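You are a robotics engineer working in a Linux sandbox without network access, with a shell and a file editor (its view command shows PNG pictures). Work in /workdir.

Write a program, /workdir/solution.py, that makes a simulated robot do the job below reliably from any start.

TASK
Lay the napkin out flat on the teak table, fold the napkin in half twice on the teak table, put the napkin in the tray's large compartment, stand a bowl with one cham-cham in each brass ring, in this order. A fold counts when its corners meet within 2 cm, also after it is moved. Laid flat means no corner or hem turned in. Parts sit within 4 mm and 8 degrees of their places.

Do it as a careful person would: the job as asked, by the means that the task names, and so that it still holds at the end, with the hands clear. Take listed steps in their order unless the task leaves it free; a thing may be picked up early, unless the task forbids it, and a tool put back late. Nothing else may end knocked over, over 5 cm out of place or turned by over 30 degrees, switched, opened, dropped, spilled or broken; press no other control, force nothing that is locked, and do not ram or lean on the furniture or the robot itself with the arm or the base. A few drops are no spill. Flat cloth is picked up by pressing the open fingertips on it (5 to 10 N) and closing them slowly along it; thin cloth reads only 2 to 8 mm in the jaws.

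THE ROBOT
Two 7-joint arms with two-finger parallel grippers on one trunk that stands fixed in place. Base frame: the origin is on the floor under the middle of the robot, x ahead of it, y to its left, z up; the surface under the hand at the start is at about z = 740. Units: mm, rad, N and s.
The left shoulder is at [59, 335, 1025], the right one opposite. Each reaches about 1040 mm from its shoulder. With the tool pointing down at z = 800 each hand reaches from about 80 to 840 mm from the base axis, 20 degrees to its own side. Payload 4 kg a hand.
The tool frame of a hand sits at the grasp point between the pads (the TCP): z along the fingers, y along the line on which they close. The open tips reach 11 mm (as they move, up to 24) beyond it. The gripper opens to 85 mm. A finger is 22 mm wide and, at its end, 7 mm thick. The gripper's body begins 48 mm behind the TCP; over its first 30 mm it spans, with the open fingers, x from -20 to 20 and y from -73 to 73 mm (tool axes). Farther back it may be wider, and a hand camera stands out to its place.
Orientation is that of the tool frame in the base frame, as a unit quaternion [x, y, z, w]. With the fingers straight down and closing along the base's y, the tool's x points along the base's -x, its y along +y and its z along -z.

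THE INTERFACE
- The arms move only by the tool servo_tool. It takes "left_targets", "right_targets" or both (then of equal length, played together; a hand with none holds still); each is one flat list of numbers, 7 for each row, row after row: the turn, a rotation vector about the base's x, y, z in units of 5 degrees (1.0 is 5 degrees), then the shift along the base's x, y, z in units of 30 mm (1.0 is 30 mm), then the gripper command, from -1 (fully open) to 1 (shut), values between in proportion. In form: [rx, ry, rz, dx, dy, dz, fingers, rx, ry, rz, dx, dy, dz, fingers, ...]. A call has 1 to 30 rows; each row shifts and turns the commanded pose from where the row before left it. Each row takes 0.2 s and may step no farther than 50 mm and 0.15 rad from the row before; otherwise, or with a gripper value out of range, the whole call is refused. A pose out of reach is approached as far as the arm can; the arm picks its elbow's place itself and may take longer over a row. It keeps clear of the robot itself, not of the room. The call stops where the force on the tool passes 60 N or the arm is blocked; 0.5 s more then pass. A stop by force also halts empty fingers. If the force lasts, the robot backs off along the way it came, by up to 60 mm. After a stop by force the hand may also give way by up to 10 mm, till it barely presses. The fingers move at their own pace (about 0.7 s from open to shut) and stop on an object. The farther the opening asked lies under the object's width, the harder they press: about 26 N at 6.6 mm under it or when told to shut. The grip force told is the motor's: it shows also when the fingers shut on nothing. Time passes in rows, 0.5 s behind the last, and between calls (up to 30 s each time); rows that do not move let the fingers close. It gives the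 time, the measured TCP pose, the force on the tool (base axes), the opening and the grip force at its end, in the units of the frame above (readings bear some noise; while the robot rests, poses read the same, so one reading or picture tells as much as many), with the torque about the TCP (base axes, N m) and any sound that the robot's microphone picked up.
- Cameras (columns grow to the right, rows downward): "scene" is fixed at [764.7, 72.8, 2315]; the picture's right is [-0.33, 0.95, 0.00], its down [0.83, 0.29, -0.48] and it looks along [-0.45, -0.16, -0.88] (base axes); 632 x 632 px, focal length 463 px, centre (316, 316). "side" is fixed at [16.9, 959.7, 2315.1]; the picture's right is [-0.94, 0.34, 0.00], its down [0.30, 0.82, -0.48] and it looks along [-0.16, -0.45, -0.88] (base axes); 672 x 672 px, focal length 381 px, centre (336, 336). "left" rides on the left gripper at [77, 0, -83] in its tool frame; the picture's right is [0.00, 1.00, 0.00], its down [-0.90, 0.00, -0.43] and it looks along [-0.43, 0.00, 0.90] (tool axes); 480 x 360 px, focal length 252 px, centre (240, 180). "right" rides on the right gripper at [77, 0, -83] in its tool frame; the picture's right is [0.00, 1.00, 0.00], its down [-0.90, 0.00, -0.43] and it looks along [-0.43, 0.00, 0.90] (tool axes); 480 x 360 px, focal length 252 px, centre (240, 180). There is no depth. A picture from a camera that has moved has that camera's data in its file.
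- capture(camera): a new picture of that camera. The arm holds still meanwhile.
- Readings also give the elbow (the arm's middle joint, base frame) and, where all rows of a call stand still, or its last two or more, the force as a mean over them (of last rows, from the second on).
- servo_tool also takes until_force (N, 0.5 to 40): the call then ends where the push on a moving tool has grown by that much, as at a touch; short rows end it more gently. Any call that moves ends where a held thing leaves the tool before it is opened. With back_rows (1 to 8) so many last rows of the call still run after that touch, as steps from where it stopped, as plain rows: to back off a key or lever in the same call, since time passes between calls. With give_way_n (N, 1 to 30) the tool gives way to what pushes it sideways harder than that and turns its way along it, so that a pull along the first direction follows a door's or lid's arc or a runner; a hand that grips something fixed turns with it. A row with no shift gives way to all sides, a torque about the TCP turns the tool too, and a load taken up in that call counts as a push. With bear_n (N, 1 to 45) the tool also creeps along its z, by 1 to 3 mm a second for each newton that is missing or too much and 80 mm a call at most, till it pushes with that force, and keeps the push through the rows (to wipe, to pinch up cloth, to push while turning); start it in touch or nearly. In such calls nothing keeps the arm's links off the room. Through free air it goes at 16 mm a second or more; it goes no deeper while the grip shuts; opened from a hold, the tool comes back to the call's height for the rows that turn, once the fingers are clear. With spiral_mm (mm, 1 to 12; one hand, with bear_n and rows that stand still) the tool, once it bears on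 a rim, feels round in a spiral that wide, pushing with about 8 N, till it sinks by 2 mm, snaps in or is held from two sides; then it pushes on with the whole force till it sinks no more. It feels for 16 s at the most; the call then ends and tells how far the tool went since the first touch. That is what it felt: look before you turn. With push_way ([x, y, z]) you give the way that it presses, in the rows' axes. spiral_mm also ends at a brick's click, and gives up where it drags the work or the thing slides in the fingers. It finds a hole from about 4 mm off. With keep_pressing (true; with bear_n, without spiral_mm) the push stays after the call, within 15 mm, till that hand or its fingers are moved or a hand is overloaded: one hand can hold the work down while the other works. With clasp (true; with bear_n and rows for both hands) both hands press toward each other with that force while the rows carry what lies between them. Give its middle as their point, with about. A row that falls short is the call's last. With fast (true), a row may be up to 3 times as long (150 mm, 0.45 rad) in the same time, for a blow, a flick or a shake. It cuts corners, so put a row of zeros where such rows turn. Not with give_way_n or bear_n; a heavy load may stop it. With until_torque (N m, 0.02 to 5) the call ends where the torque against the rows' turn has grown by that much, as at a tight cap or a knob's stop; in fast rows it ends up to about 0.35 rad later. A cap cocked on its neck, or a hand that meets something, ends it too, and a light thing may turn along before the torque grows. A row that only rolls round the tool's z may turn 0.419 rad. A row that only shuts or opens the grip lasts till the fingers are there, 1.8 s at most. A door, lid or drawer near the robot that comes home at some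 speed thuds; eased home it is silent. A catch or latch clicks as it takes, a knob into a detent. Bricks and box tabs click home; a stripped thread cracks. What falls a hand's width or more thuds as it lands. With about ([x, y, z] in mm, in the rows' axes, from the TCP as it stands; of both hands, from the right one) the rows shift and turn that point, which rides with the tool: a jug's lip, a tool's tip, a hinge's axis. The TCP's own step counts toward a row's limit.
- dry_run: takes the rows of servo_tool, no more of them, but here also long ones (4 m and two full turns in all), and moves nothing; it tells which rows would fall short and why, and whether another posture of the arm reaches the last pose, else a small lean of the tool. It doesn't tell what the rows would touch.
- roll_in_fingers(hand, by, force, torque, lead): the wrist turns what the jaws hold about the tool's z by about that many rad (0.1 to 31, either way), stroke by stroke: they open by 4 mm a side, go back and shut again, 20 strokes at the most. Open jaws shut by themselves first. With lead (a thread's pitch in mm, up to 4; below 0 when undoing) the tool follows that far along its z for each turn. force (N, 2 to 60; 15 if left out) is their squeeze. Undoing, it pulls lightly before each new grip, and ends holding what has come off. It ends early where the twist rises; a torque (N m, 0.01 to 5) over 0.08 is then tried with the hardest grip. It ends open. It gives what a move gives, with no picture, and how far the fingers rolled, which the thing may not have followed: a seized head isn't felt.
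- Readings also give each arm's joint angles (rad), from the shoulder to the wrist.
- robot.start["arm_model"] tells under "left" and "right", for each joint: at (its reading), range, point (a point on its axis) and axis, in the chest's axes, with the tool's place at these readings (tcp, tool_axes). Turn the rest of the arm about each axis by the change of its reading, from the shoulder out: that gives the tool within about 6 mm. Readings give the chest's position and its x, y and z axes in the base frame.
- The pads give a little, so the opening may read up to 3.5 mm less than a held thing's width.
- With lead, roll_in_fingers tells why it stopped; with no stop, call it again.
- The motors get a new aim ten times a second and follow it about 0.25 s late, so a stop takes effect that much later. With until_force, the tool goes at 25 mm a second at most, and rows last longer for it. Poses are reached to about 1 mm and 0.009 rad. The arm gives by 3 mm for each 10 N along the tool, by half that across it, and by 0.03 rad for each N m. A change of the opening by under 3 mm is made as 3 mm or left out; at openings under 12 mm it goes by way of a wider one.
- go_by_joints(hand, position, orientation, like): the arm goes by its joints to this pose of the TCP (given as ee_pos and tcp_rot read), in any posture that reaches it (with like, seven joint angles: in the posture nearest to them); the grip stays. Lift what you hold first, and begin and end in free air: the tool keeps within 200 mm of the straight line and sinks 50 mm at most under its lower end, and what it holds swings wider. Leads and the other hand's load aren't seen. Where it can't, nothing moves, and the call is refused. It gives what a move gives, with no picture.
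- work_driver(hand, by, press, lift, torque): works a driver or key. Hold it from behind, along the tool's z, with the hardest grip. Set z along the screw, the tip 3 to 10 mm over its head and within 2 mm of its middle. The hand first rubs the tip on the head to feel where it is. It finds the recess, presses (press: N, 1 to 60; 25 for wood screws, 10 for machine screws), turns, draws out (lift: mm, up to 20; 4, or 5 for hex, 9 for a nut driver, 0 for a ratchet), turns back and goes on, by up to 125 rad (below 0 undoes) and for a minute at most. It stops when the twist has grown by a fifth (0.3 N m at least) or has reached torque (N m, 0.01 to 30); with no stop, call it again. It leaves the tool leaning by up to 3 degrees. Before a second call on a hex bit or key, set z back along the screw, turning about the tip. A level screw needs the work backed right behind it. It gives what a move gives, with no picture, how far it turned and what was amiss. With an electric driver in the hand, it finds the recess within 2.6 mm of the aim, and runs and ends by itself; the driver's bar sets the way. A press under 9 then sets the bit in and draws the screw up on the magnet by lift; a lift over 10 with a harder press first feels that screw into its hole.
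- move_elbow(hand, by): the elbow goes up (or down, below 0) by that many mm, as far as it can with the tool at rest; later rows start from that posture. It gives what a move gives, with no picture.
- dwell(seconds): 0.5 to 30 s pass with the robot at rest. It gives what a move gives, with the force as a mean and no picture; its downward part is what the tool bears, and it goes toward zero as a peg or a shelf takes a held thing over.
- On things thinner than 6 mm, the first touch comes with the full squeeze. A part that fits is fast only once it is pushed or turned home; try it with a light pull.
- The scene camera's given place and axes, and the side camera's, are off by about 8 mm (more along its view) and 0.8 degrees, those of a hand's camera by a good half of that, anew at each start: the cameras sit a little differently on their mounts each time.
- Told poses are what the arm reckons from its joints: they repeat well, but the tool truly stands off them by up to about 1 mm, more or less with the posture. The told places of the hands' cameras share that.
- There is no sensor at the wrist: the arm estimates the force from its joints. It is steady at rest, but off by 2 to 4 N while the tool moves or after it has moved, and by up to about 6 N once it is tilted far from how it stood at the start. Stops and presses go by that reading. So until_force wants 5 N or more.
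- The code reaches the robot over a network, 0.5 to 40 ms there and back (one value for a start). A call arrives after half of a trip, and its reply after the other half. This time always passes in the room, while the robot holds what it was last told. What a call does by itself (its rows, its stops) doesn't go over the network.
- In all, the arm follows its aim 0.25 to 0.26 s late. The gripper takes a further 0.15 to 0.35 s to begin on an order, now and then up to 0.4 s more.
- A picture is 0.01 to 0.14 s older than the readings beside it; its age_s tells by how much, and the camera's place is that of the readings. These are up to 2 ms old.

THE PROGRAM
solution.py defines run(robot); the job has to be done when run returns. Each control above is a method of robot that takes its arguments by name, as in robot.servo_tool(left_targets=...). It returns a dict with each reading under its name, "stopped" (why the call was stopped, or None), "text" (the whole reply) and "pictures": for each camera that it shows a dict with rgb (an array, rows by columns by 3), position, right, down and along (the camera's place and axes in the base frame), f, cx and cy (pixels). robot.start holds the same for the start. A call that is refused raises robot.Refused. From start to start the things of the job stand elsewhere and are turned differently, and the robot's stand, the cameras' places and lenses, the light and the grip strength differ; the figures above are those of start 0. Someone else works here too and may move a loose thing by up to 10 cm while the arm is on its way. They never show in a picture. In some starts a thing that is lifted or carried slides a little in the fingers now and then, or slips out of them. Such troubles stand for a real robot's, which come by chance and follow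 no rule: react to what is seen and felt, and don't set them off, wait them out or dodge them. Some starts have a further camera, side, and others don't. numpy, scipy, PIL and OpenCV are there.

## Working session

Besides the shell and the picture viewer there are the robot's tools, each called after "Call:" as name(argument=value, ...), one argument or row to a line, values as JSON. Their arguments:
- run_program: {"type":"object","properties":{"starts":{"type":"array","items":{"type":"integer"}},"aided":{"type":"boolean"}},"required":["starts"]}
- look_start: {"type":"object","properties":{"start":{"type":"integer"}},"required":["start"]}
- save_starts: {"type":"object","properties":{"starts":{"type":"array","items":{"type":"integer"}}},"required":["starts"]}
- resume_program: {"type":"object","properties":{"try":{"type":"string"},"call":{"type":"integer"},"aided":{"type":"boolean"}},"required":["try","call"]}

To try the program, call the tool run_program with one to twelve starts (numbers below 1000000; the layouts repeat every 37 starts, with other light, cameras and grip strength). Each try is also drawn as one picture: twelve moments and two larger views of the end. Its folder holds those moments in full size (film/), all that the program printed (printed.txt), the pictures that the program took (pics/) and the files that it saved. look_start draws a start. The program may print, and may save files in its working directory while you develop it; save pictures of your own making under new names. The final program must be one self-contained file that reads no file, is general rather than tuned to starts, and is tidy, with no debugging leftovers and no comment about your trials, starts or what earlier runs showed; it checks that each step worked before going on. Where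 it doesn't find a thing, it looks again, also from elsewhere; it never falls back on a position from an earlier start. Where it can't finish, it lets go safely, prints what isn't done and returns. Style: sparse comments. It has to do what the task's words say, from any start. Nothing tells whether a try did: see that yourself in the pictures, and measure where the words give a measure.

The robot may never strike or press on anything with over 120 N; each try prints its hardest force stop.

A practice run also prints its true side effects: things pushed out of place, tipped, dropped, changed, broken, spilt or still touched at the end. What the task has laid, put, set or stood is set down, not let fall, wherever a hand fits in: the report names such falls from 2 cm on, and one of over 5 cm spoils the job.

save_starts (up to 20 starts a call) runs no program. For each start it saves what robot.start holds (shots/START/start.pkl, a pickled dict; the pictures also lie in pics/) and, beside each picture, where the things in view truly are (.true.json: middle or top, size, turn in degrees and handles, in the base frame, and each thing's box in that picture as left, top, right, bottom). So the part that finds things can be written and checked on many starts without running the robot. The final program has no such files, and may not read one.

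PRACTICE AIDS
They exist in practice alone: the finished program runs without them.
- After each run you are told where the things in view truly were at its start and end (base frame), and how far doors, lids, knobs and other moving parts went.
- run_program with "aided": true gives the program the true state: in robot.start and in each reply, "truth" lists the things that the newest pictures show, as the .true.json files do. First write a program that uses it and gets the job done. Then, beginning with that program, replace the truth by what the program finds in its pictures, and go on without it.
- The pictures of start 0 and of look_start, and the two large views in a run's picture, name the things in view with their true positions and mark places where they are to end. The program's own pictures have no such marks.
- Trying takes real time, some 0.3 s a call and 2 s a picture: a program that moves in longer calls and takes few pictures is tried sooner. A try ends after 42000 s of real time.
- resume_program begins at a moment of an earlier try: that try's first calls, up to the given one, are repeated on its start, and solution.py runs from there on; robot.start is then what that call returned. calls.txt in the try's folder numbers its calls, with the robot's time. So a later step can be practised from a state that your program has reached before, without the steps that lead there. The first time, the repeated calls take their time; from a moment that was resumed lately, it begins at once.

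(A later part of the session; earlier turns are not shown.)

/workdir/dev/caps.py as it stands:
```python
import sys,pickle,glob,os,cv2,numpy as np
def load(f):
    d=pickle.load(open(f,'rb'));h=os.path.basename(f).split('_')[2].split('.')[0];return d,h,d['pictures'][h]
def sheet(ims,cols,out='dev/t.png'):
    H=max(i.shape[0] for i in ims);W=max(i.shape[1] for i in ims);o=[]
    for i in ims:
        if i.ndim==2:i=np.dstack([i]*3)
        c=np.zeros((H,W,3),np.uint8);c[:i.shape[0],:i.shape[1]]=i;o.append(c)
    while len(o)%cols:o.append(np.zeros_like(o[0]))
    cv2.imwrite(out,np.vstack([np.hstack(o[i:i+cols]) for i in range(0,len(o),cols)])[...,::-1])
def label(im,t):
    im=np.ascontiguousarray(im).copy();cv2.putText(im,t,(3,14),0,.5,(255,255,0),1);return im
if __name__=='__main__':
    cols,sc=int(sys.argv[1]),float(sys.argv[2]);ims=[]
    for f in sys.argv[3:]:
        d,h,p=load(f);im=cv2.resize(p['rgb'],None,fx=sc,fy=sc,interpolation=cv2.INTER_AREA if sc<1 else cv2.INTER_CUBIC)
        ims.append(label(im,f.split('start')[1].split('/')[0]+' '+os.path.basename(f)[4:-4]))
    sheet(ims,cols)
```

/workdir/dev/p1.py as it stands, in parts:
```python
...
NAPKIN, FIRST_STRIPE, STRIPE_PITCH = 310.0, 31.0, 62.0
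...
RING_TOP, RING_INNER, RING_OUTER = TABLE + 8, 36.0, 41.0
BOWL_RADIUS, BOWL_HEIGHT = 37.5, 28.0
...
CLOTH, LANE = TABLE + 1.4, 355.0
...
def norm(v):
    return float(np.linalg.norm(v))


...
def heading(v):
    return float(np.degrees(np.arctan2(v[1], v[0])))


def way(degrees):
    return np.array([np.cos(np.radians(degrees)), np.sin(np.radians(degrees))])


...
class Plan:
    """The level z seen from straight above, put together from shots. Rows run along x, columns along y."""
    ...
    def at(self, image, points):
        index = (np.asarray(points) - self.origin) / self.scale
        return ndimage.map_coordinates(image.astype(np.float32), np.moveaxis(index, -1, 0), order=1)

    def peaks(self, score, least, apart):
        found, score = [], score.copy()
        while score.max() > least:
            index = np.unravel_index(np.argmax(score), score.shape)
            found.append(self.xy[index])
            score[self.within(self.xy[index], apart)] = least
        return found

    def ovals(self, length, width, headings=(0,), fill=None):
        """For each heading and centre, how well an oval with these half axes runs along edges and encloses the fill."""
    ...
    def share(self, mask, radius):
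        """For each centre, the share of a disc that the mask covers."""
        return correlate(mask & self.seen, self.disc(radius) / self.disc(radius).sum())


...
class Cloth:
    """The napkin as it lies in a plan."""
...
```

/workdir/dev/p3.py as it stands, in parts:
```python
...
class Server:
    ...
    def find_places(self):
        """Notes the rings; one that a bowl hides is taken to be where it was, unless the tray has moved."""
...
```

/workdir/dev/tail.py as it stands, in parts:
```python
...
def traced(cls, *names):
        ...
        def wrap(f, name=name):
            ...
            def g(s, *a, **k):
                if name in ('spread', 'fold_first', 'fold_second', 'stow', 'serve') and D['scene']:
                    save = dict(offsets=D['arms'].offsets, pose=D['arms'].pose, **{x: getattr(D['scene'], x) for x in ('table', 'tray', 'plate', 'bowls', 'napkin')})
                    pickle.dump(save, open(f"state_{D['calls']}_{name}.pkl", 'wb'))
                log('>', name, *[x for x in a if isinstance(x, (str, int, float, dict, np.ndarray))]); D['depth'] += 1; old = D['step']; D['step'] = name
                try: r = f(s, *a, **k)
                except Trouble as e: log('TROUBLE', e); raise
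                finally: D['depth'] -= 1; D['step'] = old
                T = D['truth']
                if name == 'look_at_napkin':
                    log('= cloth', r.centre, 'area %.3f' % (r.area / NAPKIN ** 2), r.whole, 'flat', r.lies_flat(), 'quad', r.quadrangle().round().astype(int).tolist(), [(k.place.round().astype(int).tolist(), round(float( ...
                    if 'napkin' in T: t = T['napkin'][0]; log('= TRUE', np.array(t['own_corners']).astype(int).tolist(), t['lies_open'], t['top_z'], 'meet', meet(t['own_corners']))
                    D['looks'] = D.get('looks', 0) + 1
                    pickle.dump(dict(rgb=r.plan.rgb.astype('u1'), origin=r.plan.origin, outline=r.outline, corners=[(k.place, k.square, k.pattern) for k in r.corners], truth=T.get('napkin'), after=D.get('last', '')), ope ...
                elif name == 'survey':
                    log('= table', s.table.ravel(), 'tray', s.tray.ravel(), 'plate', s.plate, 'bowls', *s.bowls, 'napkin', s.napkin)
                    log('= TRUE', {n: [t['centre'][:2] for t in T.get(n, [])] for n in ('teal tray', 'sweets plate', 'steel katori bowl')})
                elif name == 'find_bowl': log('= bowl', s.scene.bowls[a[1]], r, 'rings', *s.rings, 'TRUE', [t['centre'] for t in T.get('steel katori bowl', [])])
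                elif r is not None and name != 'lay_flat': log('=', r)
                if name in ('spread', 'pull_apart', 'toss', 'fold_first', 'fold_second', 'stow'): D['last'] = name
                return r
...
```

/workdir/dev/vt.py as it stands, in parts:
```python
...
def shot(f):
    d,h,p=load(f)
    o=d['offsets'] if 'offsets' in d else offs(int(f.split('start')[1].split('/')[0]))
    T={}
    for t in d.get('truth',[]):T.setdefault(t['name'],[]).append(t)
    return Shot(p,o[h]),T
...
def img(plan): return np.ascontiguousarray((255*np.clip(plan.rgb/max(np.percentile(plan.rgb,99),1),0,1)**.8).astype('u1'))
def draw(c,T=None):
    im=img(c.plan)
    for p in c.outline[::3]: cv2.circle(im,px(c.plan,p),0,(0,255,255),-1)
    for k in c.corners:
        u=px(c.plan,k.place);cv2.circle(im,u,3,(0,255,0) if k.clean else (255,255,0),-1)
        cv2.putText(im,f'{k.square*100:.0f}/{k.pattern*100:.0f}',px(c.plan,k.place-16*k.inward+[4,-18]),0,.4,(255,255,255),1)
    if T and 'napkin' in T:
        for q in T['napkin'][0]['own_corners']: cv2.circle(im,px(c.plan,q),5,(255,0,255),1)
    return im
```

View /workdir/dev/t.png

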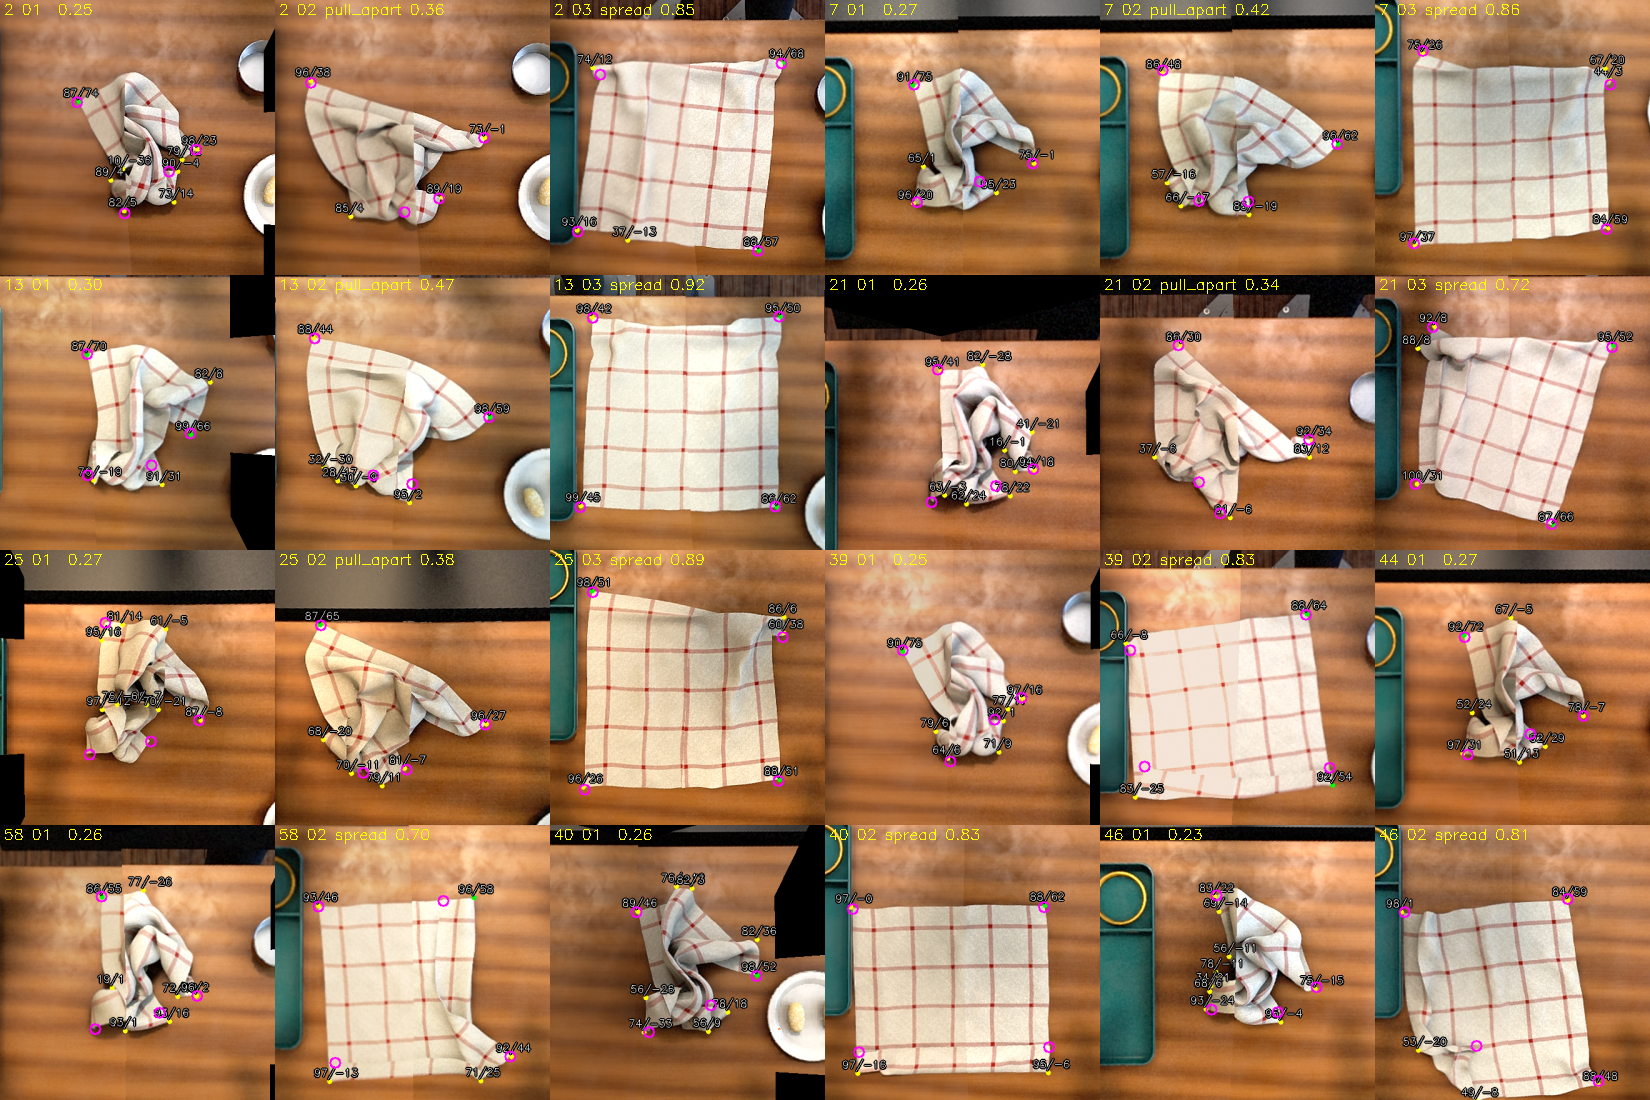

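```bash
cd /workdir && python3 dev/cl.py 2 800 runs/019_start13/cloth_03.pkl runs/019_start25/cloth_03.pkl; awk '/> spread/{f=1} f' runs/019_start44/log.txt | head -32 | cut -c1-200; grep -v "^    \|^  File" runs/019_start3/log.txt | cut -c1-220 | tail -14
```

```text
> spread {'left': <<run_path>.Corner object at 0x7f02e2174140>, 'right': <<run_path>.Corner object at 0x7f02d19cc8d0>} False
 > corner_grips {'left': <<run_path>.Corner object at 0x7f02e2174140>, 'right': <<run_path>.Corner object at 0x7f02d19cc8d0>}
 = ({'left': array([372.3,  62.8, 741.4, 162.4,   0. ,   0. ,  46. ]), 'right': array([ 295.7,  -77.3,  741.4, -252.9,    0. ,    0. ,   46. ])}, {'left': 270, 'right': -270})
 > pinch {'left': array([372.3,  62.8, 741.4, 162.4,   0. ,   0. ,  46. ]), 'right': array([ 295.7,  -77.3,  741.4, -252.9,    0. ,    0. ,   46. ])}
  #32 servo 51.6 l [374.5  64.4 861.5] F[0.1 1.5 1. ] w45.9/0.2 r [295.3 -75.8 863. ] F[0.5 0.7 0.6] w45.2/0.0  
  #33 servo 52.9 l [374.   64.5 788.6] F[-1.1  1.7  0.9] w45.9/0.0 r [295.5 -76.1 790.1] F[-0.5  0.2  1.1] w45.2/0.1  
  #34 servo 54.4 l [374.7  64.  763. ] F[-0.5  0.1  4.1] w45.9/0.3 r [295.7 -75.9 762.9] F[0.3 0.9 4.8] w45.2/0.5  
  #35 servo 60.1 l [375.6  63.  765.8] F[0. 0. 9.] w10.9/32.4 r [295.  -75.9 765.1] F[-0.1 -0.2  7.6] w2.0/35.1  
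  #36 servo 61.2 l [374.2  64.3 786.9] F[0.  0.6 0.2] w8.5/24.6 r [295.8 -75.8 787.6] F[ 0.2 -0.2  0. ] w2.0/35.0  
 #37 servo 65.5 l [ 303.1   76.9 1085.7] F[0.5 0.7 0.2] w2.7/5.2 r [ 301.  -114.3 1086.4] F[-0.4 -0.5  0.4] w2.0/34.7  
 > stretch [301.  -20.5] 320.0
  #38 servo 66.3 l [ 304.1   79.9 1085.5] F[ 0.3 -0.9  0.5] w2.7/4.7 r [ 301.2 -117.7 1086.2] F[ 0.1  1.2 -0.3] w2.0/34.8  
  #39 servo 67.0 l [ 303.5   84.2 1085.7] F[0.3 0.  0.3] w2.7/5.8 r [ 301.4 -122.2 1086.1] F[0.1 1.4 0.7] w2.0/34.7  
  #40 servo 67.7 l [ 303.7   88.2 1085.6] F[0.3 0.  0.9] w2.7/5.3 r [ 301.4 -126.3 1086.6] F[0.4 0.6 0.2] w2.0/34.7  
  #41 servo 68.5 l [ 303.2   91.8 1085.5] F[ 0.  -0.5  0.5] w2.7/5.2 r [ 301.3 -129.5 1086.2] F[ 0.   0.6 -0.4] w2.0/35.1  
  #42 servo 69.2 l [ 303.5   95.7 1085.9] F[ 0.  -1.8 -0.4] w2.7/5.2 r [ 301.4 -133.3 1085.7] F[ 0.6  2.7 -0.1] w2.0/34.6  
  #43 servo 69.9 l [ 303.5   98.6 1085.9] F[ 0.5 -2.5  0.1] w2.7/5.0 r [ 301.  -136.7 1085.9] F[-0.7  4.1  0.4] w2.0/34.6  
 #44 servo 75.7 l [612.1  96.9 780.6] F[ 0.  -1.5  1.5] w2.7/5.0 r [ 609.4 -134.9  780.9] F[-0.4  2.9  1.3] w2.0/34.1  
 #45 servo 78.2 l [633.2  98.5 824.5] F[-0.1  1.3  0.5] w42.2/0.1 r [ 630.6 -136.2  824.6] F[-0.6  0.2  0.1] w42.5/0.1  
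> look_at_napkin
 #46 servo 79.0 l [633.2  98.4 861.7] F[ 1.1  1.  -0.4] w42.2/0.0 r [ 630.8 -136.   862.1] F[-0.2 -1.  -0.5] w42.5/0.0  
 #47 servo 84.5 l [458.1 137.3 984.7] F[1.4 0.3 0.7] w85.3/0.0 r [ 455.5 -175.7  985.6] F[-0.1  0.3  0.7] w84.0/0.1  
 #48 cap_013_left_look_at_napkin.pkl
 #49 cap_014_right_look_at_napkin.pkl
 #50 servo 86.6 l [310.4 -44.6 985. ] F[-0.2  1.4  0.7] w85.3/0.0 r [ 308.2 -357.3  985.6] F[-1.1  1.3  0.5] w84.0/0.1  
 #51 cap_015_left_look_at_napkin.pkl
 #52 cap_016_right_look_at_napkin.pkl
 #53 servo 88.7 l [ 245.2 -218.8 1084.5] F[1.3 0.6 0.9] w85.3/0.0 r [ 242.6 -587.4 1085.6] F[-0.2 -1.  -0.5] w84.0/0.0  
 #54 cap_017_left_look_at_napkin.pkl
 #55 cap_018_right_look_at_napkin.pkl
 TROUBLE the napkin is not in view
Traceback (most recent call last):
> move_bowl right 0 [289. 205.]
 > find_bowl right 0 -15.0
  #7 servo 10.7 l [ 299.1  621.8 1040.3] F[ 0.4 -0.5  0.5] w85.2/0.0 r [ 351.3 -270.9  887. ] F[-1.1  1.1 -0.5] w85.2/0.1  
  #8 cap_004_right_find_bowl.pkl
  #9 servo 12.2 l [ 299.4  621.3 1040.4] F[ 0.8 -0.3  0.1] w85.2/0.0 r [ 351.2 -271.2 1057.5] F[-0.8  1.2 -1. ] w85.2/0.0  
  #10 cap_005_right_find_bowl.pkl
  #11 servo 13.7 l [ 299.4  621.4 1040.5] F[ 0.3 -1.2  0.1] w85.2/0.2 r [ 351.1 -270.6  887.1] F[-0.7  1.1  0. ] w85.2/0.1  
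  #12 cap_006_right_find_bowl.pkl
  TROUBLE a bowl is not where it was
 TROUBLE a bowl is not where it was
Traceback (most recent call last):
<run_path>.Trouble: a bowl is not where it was

real 42
```

View /workdir/dev/t.png

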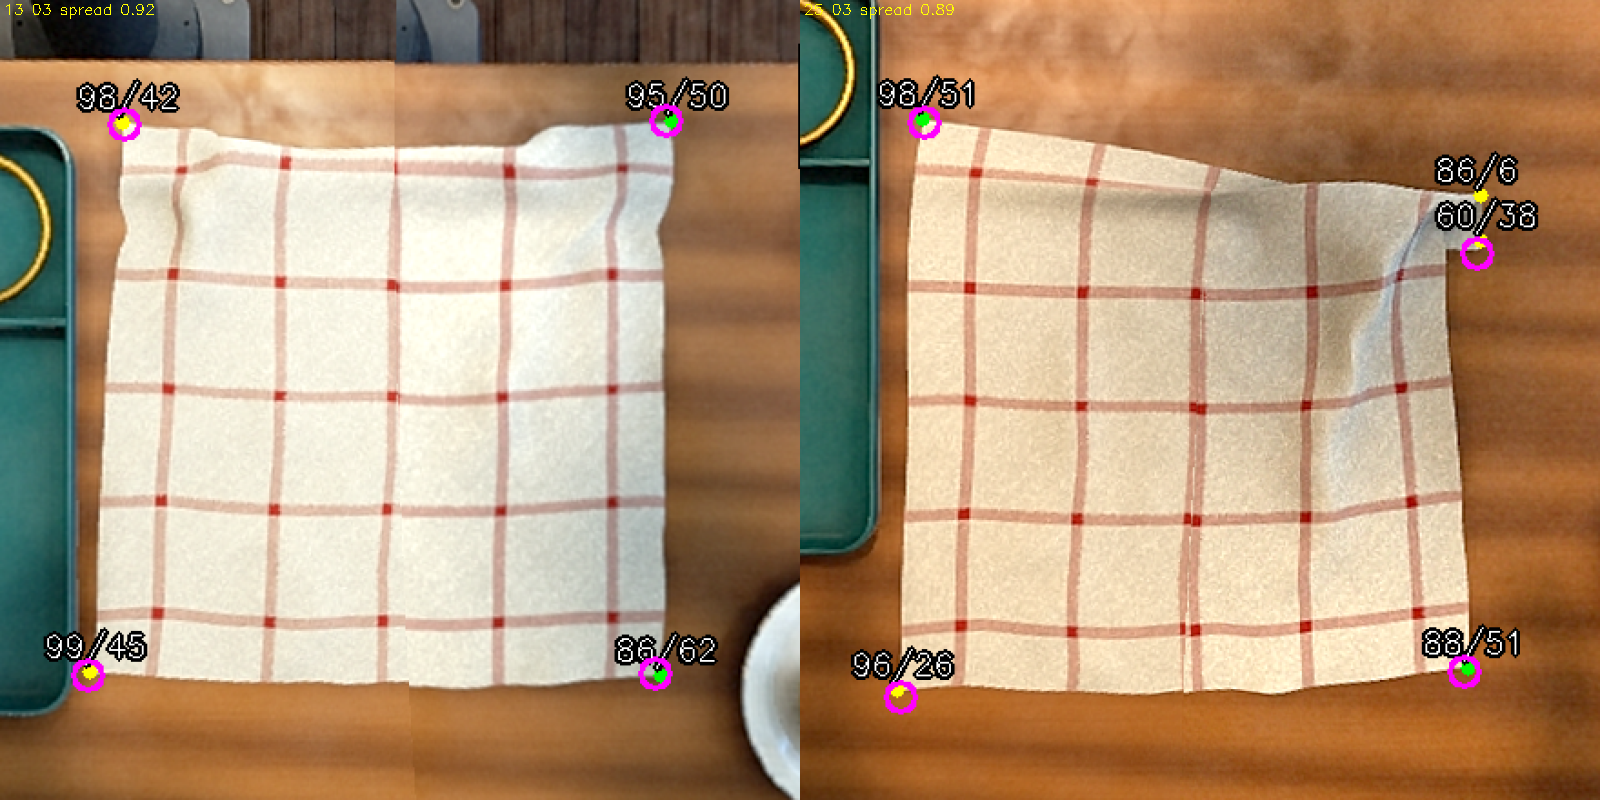

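```bash
cd /workdir && python3 dev/caps.py 3 1.1 runs/019_start44/cap_01[346]* $(ls runs/018_start22/cap_* | tail -3); tail -45 runs/018_start22/log.txt | grep -v "^    \|^  File" | cut -c1-200 | head -24
```

```text
   #66 servo 126.4 l [ 300.6  621.8 1040.9] F[2.7 0.  1.2] w84.7/0.0 r [ 655.  -233.2  860. ] F[-0.3  0.6 -0.9] w47.3/0.1  
   #67 servo 127.7 r [ 654.5 -232.8  786.7] F[ 0.4  0.7 -0.3] w47.3/0.1  
   #68 servo 129.8 r [ 655.5 -232.5  763. ] F[-1.2 -0.4  6.7] w45.1/1.7  
   #69 servo 133.6 r [ 655.2 -232.3  765.4] F[0.7 1.6 2.5] w1.5/2.9  
   #70 servo 134.7 r [ 654.8 -232.6  786. ] F[ 0.5  1.1 -2. ] w1.5/3.2  
  #71 servo 139.0 r [ 551.6 -173.9 1060.3] F[ 2.   0.9 -0.4] w0.4/0.0 stopped in row 20 (right hand): the held thing left the tool; the commanded pose is now the measured one 
  TROUBLE stopped in row 20 (right hand): the held thing left the tool; the commanded pose is now the measured one
 TROUBLE stopped in row 20 (right hand): the held thing left the tool; the commanded pose is now the measured one
> put_back
> let_go
#72 servo 140.3 l [ 300.2  621.9 1043.3] F[1.9 0.2 0.3] w84.7/0.1  
#73 servo 142.1 r [ 551.4 -173.4 1062.8] F[0.8 1.6 0.6] w34.3/0.0  
> survey
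 #74 servo 147.8 l [ 620.5  224.3 1143.6] F[-0.8  2.7  1.9] w84.7/0.1 r [ 597.8 -497.6 1144. ] F[-0.6 -0.3 -1.1] w83.2/0.0  
 #75 cap_018_left_survey.pkl
 #76 cap_019_right_survey.pkl
 #77 servo 150.5 l [698.3   1.4 977.6] F[0.6 3.2 0.7] w84.7/0.1 r [ 717.1 -333.   984.6] F[ 0.3 -0.7 -0.9] w83.2/0.1  
 #78 cap_020_left_survey.pkl
 #79 cap_021_right_survey.pkl
= table [ 433. -630. 1027.  342.] tray [ 481.  -555.   785.5 -345. ] plate [683.5 144. ] bowls [505.  81.] [515.5 268.5] napkin [ 528.1 -505. ]
= TRUE {'teal tray': [[633.0, -450.0]], 'sweets plate': [[684.0, 143.0]], 'steel katori bowl': [[515.0, 267.0], [504.0, 80.0]]}
> look_at_napkin
 TROUBLE the napkin is not in view
Traceback (most recent call last):
```

View /workdir/dev/t.png

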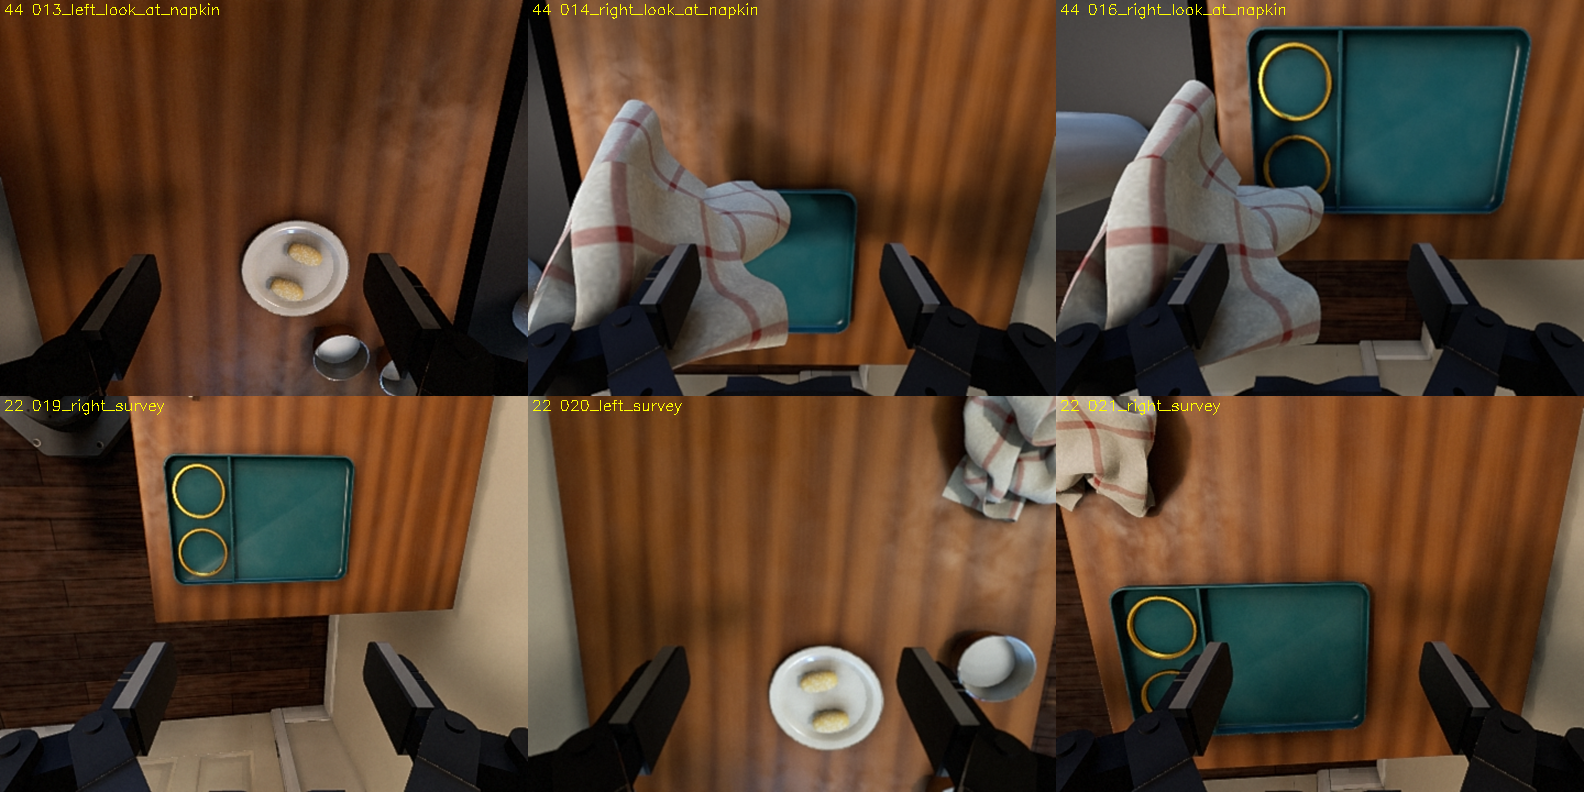

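```bash
cd /workdir && head -8 runs/019_start3/log.txt | cut -c1-250 | tail -3; grep "= table" runs/019_start3/log.txt; cat > dev/t8.py <<'EOF'
exec(open('/workdir/dev/vt.py').read())
r=sys.argv[1];k=int(sys.argv[2])
S=[shot(f)[0] for f in sorted(glob.glob(r+'/cap*'))[k:k+4]]
c=np.array(eval(sys.argv[3]))
plan=Plan(S,768,c,(320,510),1.5)
sc=plan.ovals(BOWL_RADIUS,BOWL_RADIUS)[0];grey=plan.share((plan.red < 0.3) & ~plan.teal & (plan.light > 3), BOWL_RADIUS - 4)
for p in plan.peaks(sc,.3,60): print(p,plan.at(sc,[p]),plan.at(grey,[p]),plan.at(plan.red,[p]))
sheet([img(plan)]+[cv2.resize(s.rgb.astype('u1'),(320,240)) for s in S][:1],2)
sheet([img(plan),np.vstack([np.hstack([cv2.resize(s.rgb.astype('u1'),(320,213)) for s in S[i:i+2]]) for i in (0,2)])],2)
EOF
python3 dev/t8.py runs/019_start3 0 483,8
```

```text
 #5 cap_002_left_survey.pkl
 #6 cap_003_right_survey.pkl
= table [ 184. -480.  778.  489.] tray [ 232.  -408.   539.5 -193.5] plate [457. 285.] bowls [ 293.5 -255. ] [ 293.5 -349.5] napkin [ 385.4 -292.2]
= table [ 184. -480.  778.  489.] tray [ 232.  -408.   539.5 -193.5] plate [457. 285.] bowls [ 293.5 -255. ] [ 293.5 -349.5] napkin [ 385.4 -292.2]
[ 293.5 -256. ] [0.9] [1.] [-0.1]
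[ 293.5 -355. ] [0.7] [0.5] [-0.3]
[ 289. -448.] [0.3] [0.3] [0.3]
[ 458.5 -448. ] [0.3] [0.] [0.5]
[433.  71.] [0.3] [0.9] [-0.]
```

View /workdir/dev/t.png

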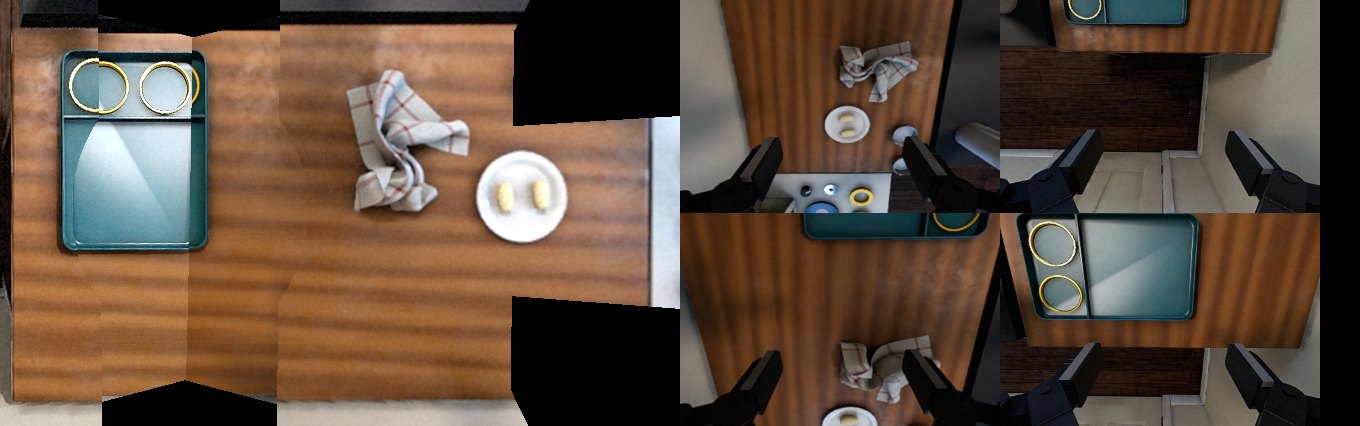

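```bash
cd /workdir && cat >> dev/vt.py <<'EOF'
class Fake:
    def __init__(s,d): s.rgb=d['rgb'].astype(np.float32); s.centre=np.array([0,0,1e6])
    def sample(s,p): return s.rgb.copy(), s.rgb.sum(-1)>0
def replay(f):
    d=pickle.load(open(f,'rb'));plan=Plan([Fake(d)],CLOTH,d['origin']+260,260,1.)
    return Cloth(plan,np.ones(plan.seen.shape,bool)),d
EOF
cat > dev/t9.py <<'EOF'
exec(open('/workdir/dev/vt.py').read())
R=[]
def pat(c,k):
    t=np.clip(k.angle,76,104)/2
    sides=np.array([way(heading(k.inward)+s*t) for s in (-1,1)])
    grid=np.moveaxis(np.mgrid[4:52:2,4:52:2],0,-1);seen=(c.plan.at(c.pink,k.place+grid@sides)+1e-6*grid[...,0]).ravel()
    return max(np.corrcoef(seen,np.exp(-.5*((grid-FIRST_STRIPE-np.array(o))/4)**2).sum(-1).ravel())[0,1] for o in itertools.product((-4,-1,2,5),repeat=2))
for f in sorted(glob.glob('runs/01[89]*/cloth_*.pkl')):
    try: c,d=replay(f)
    except Trouble: continue
    if not d['truth']: continue
    q=np.array(d['truth'][0]['own_corners'])
    for k in c.corners:
        e=np.linalg.norm(q[:,:2]-k.place,axis=1);R.append((e.min(),k.square,k.pattern,pat(c,k),k.angle,d['truth'][0]['lies_open']))
R=np.array(R);np.set_printoptions(precision=2,linewidth=200)
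t=R[:,0]<7;print(len(R),t.sum())
for j in (1,2,3,4): print(j,np.percentile(R[t,j],[5,10,25,40,50,75,95]),np.percentile(R[R[:,0]>12,j],[50,75,90,95,98,100]))
print(R[(R[:,0]>12)&(R[:,3]>.5)&(R[:,1]>.75)]);print(np.sort(R[t,3]))
EOF
python3 dev/t9.py
```

```text
327 113
1 [0.6  0.75 0.84 0.87 0.9  0.95 0.98] [0.73 0.86 0.94 0.96 0.97 0.99]
2 [-0.14 -0.06  0.09  0.26  0.41  0.62  0.75] [0.05 0.17 0.3  0.38 0.53 0.65]
3 [0.08 0.14 0.33 0.47 0.64 0.82 0.85] [0.2  0.33 0.49 0.57 0.62 0.87]
4 [ 72.67  80.9   84.4   89.42  92.26  98.31 114.63] [106.02 123.9  151.69 163.37 167.77 178.23]
[[ 61.96   0.86  -0.09   0.87  77.66   0.67]
 [ 28.28   0.99   0.34   0.51  86.73   0.65]
 [ 50.47   0.77   0.53   0.63 107.07   0.65]
 [ 32.27   0.89   0.65   0.68  96.66   0.61]
 [ 30.01   0.97   0.16   0.55  88.36   0.89]
 [ 32.36   0.97   0.59   0.62  84.27   0.89]
 [ 45.89   0.77  -0.02   0.53  41.56   0.33]
 [ 51.87   0.79   0.28   0.57 104.42   0.33]
 [ 31.86   0.96   0.07   0.59  85.32   0.88]
 [ 33.73   0.96   0.53   0.59  85.23   0.88]
 [ 56.74   0.91   0.33   0.53  93.94   0.52]
 [ 57.91   0.75   0.16   0.56 107.09   0.29]
 [ 82.6    0.92   0.29   0.52  92.12   0.29]
 [ 55.51   0.79   0.37   0.58 102.9    0.74]
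 [ 57.24   0.81   0.35   0.57  95.54   0.26]
 [ 49.73   0.97   0.57   0.78  86.7    0.7 ]]
[-0.22 -0.15 -0.1  -0.02  0.01  0.08  0.08  0.11  0.12  0.13  0.14  0.14  0.14  0.16  0.17  0.23  0.23  0.25  0.25  0.26  0.26  0.27  0.28  0.3   0.32  0.32  0.33  0.33  0.33  0.34  0.35  0.35  0.36
  0.38  0.39  0.4   0.4   0.42  0.42  0.43  0.43  0.43  0.44  0.45  0.46  0.47  0.5   0.53  0.54  0.55  0.59  0.59  0.59  0.6   0.62  0.63  0.64  0.66  0.67  0.67  0.68  0.72  0.72  0.74  0.75  0.75
  0.76  0.77  0.77  0.78  0.78  0.78  0.78  0.79  0.79  0.79  0.79  0.79  0.8   0.8   0.8   0.81  0.81  0.82  0.82  0.82  0.82  0.82  0.82  0.82  0.82  0.83  0.83  0.83  0.83  0.83  0.83  0.83  0.83
  0.84  0.84  0.84  0.84  0.84  0.85  0.85  0.85  0.85  0.85  0.86  0.86  0.86  0.87]
```

```bash
cd /workdir && cat > dev/t10.py <<'EOF'
exec(open('/workdir/dev/vt.py').read())
fs=['runs/019_start3/cap_003_right_survey.pkl']+sorted(glob.glob('runs/016_start*/cap*rings.pkl'))[:8]+sorted(glob.glob('runs/018_start*/cap*find_places.pkl'))+[sorted(glob.glob(f'runs/016_start{s}/cap*right_set.pkl'))[-1] for s in (11,22,25)]+[sorted(glob.glob(f'runs/016_start{s}/cap*right_carry.pkl'))[-1] for s in (11,22)]
ims=[]
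for f in fs:
    s,T=shot(f)
    if 'teal tray' not in T: continue
    c=np.array(T['teal tray'][0]['centre'][:2])+(-102.5,0)
    plan=Plan([s],RING_TOP,c,(60,110),.6)
    m=np.clip(np.minimum(plan.yellow-plan.red-.1,plan.yellow-.1)/.3,0,1)
    ims.append(label(np.vstack([img(plan),np.dstack([m*255]*3).astype('u1')]),f[5:20]))
sheet([cv2.resize(i,None,fx=.75,fy=.75) for i in ims],6)
EOF
python3 dev/t10.py
```

```text
(no output)
```

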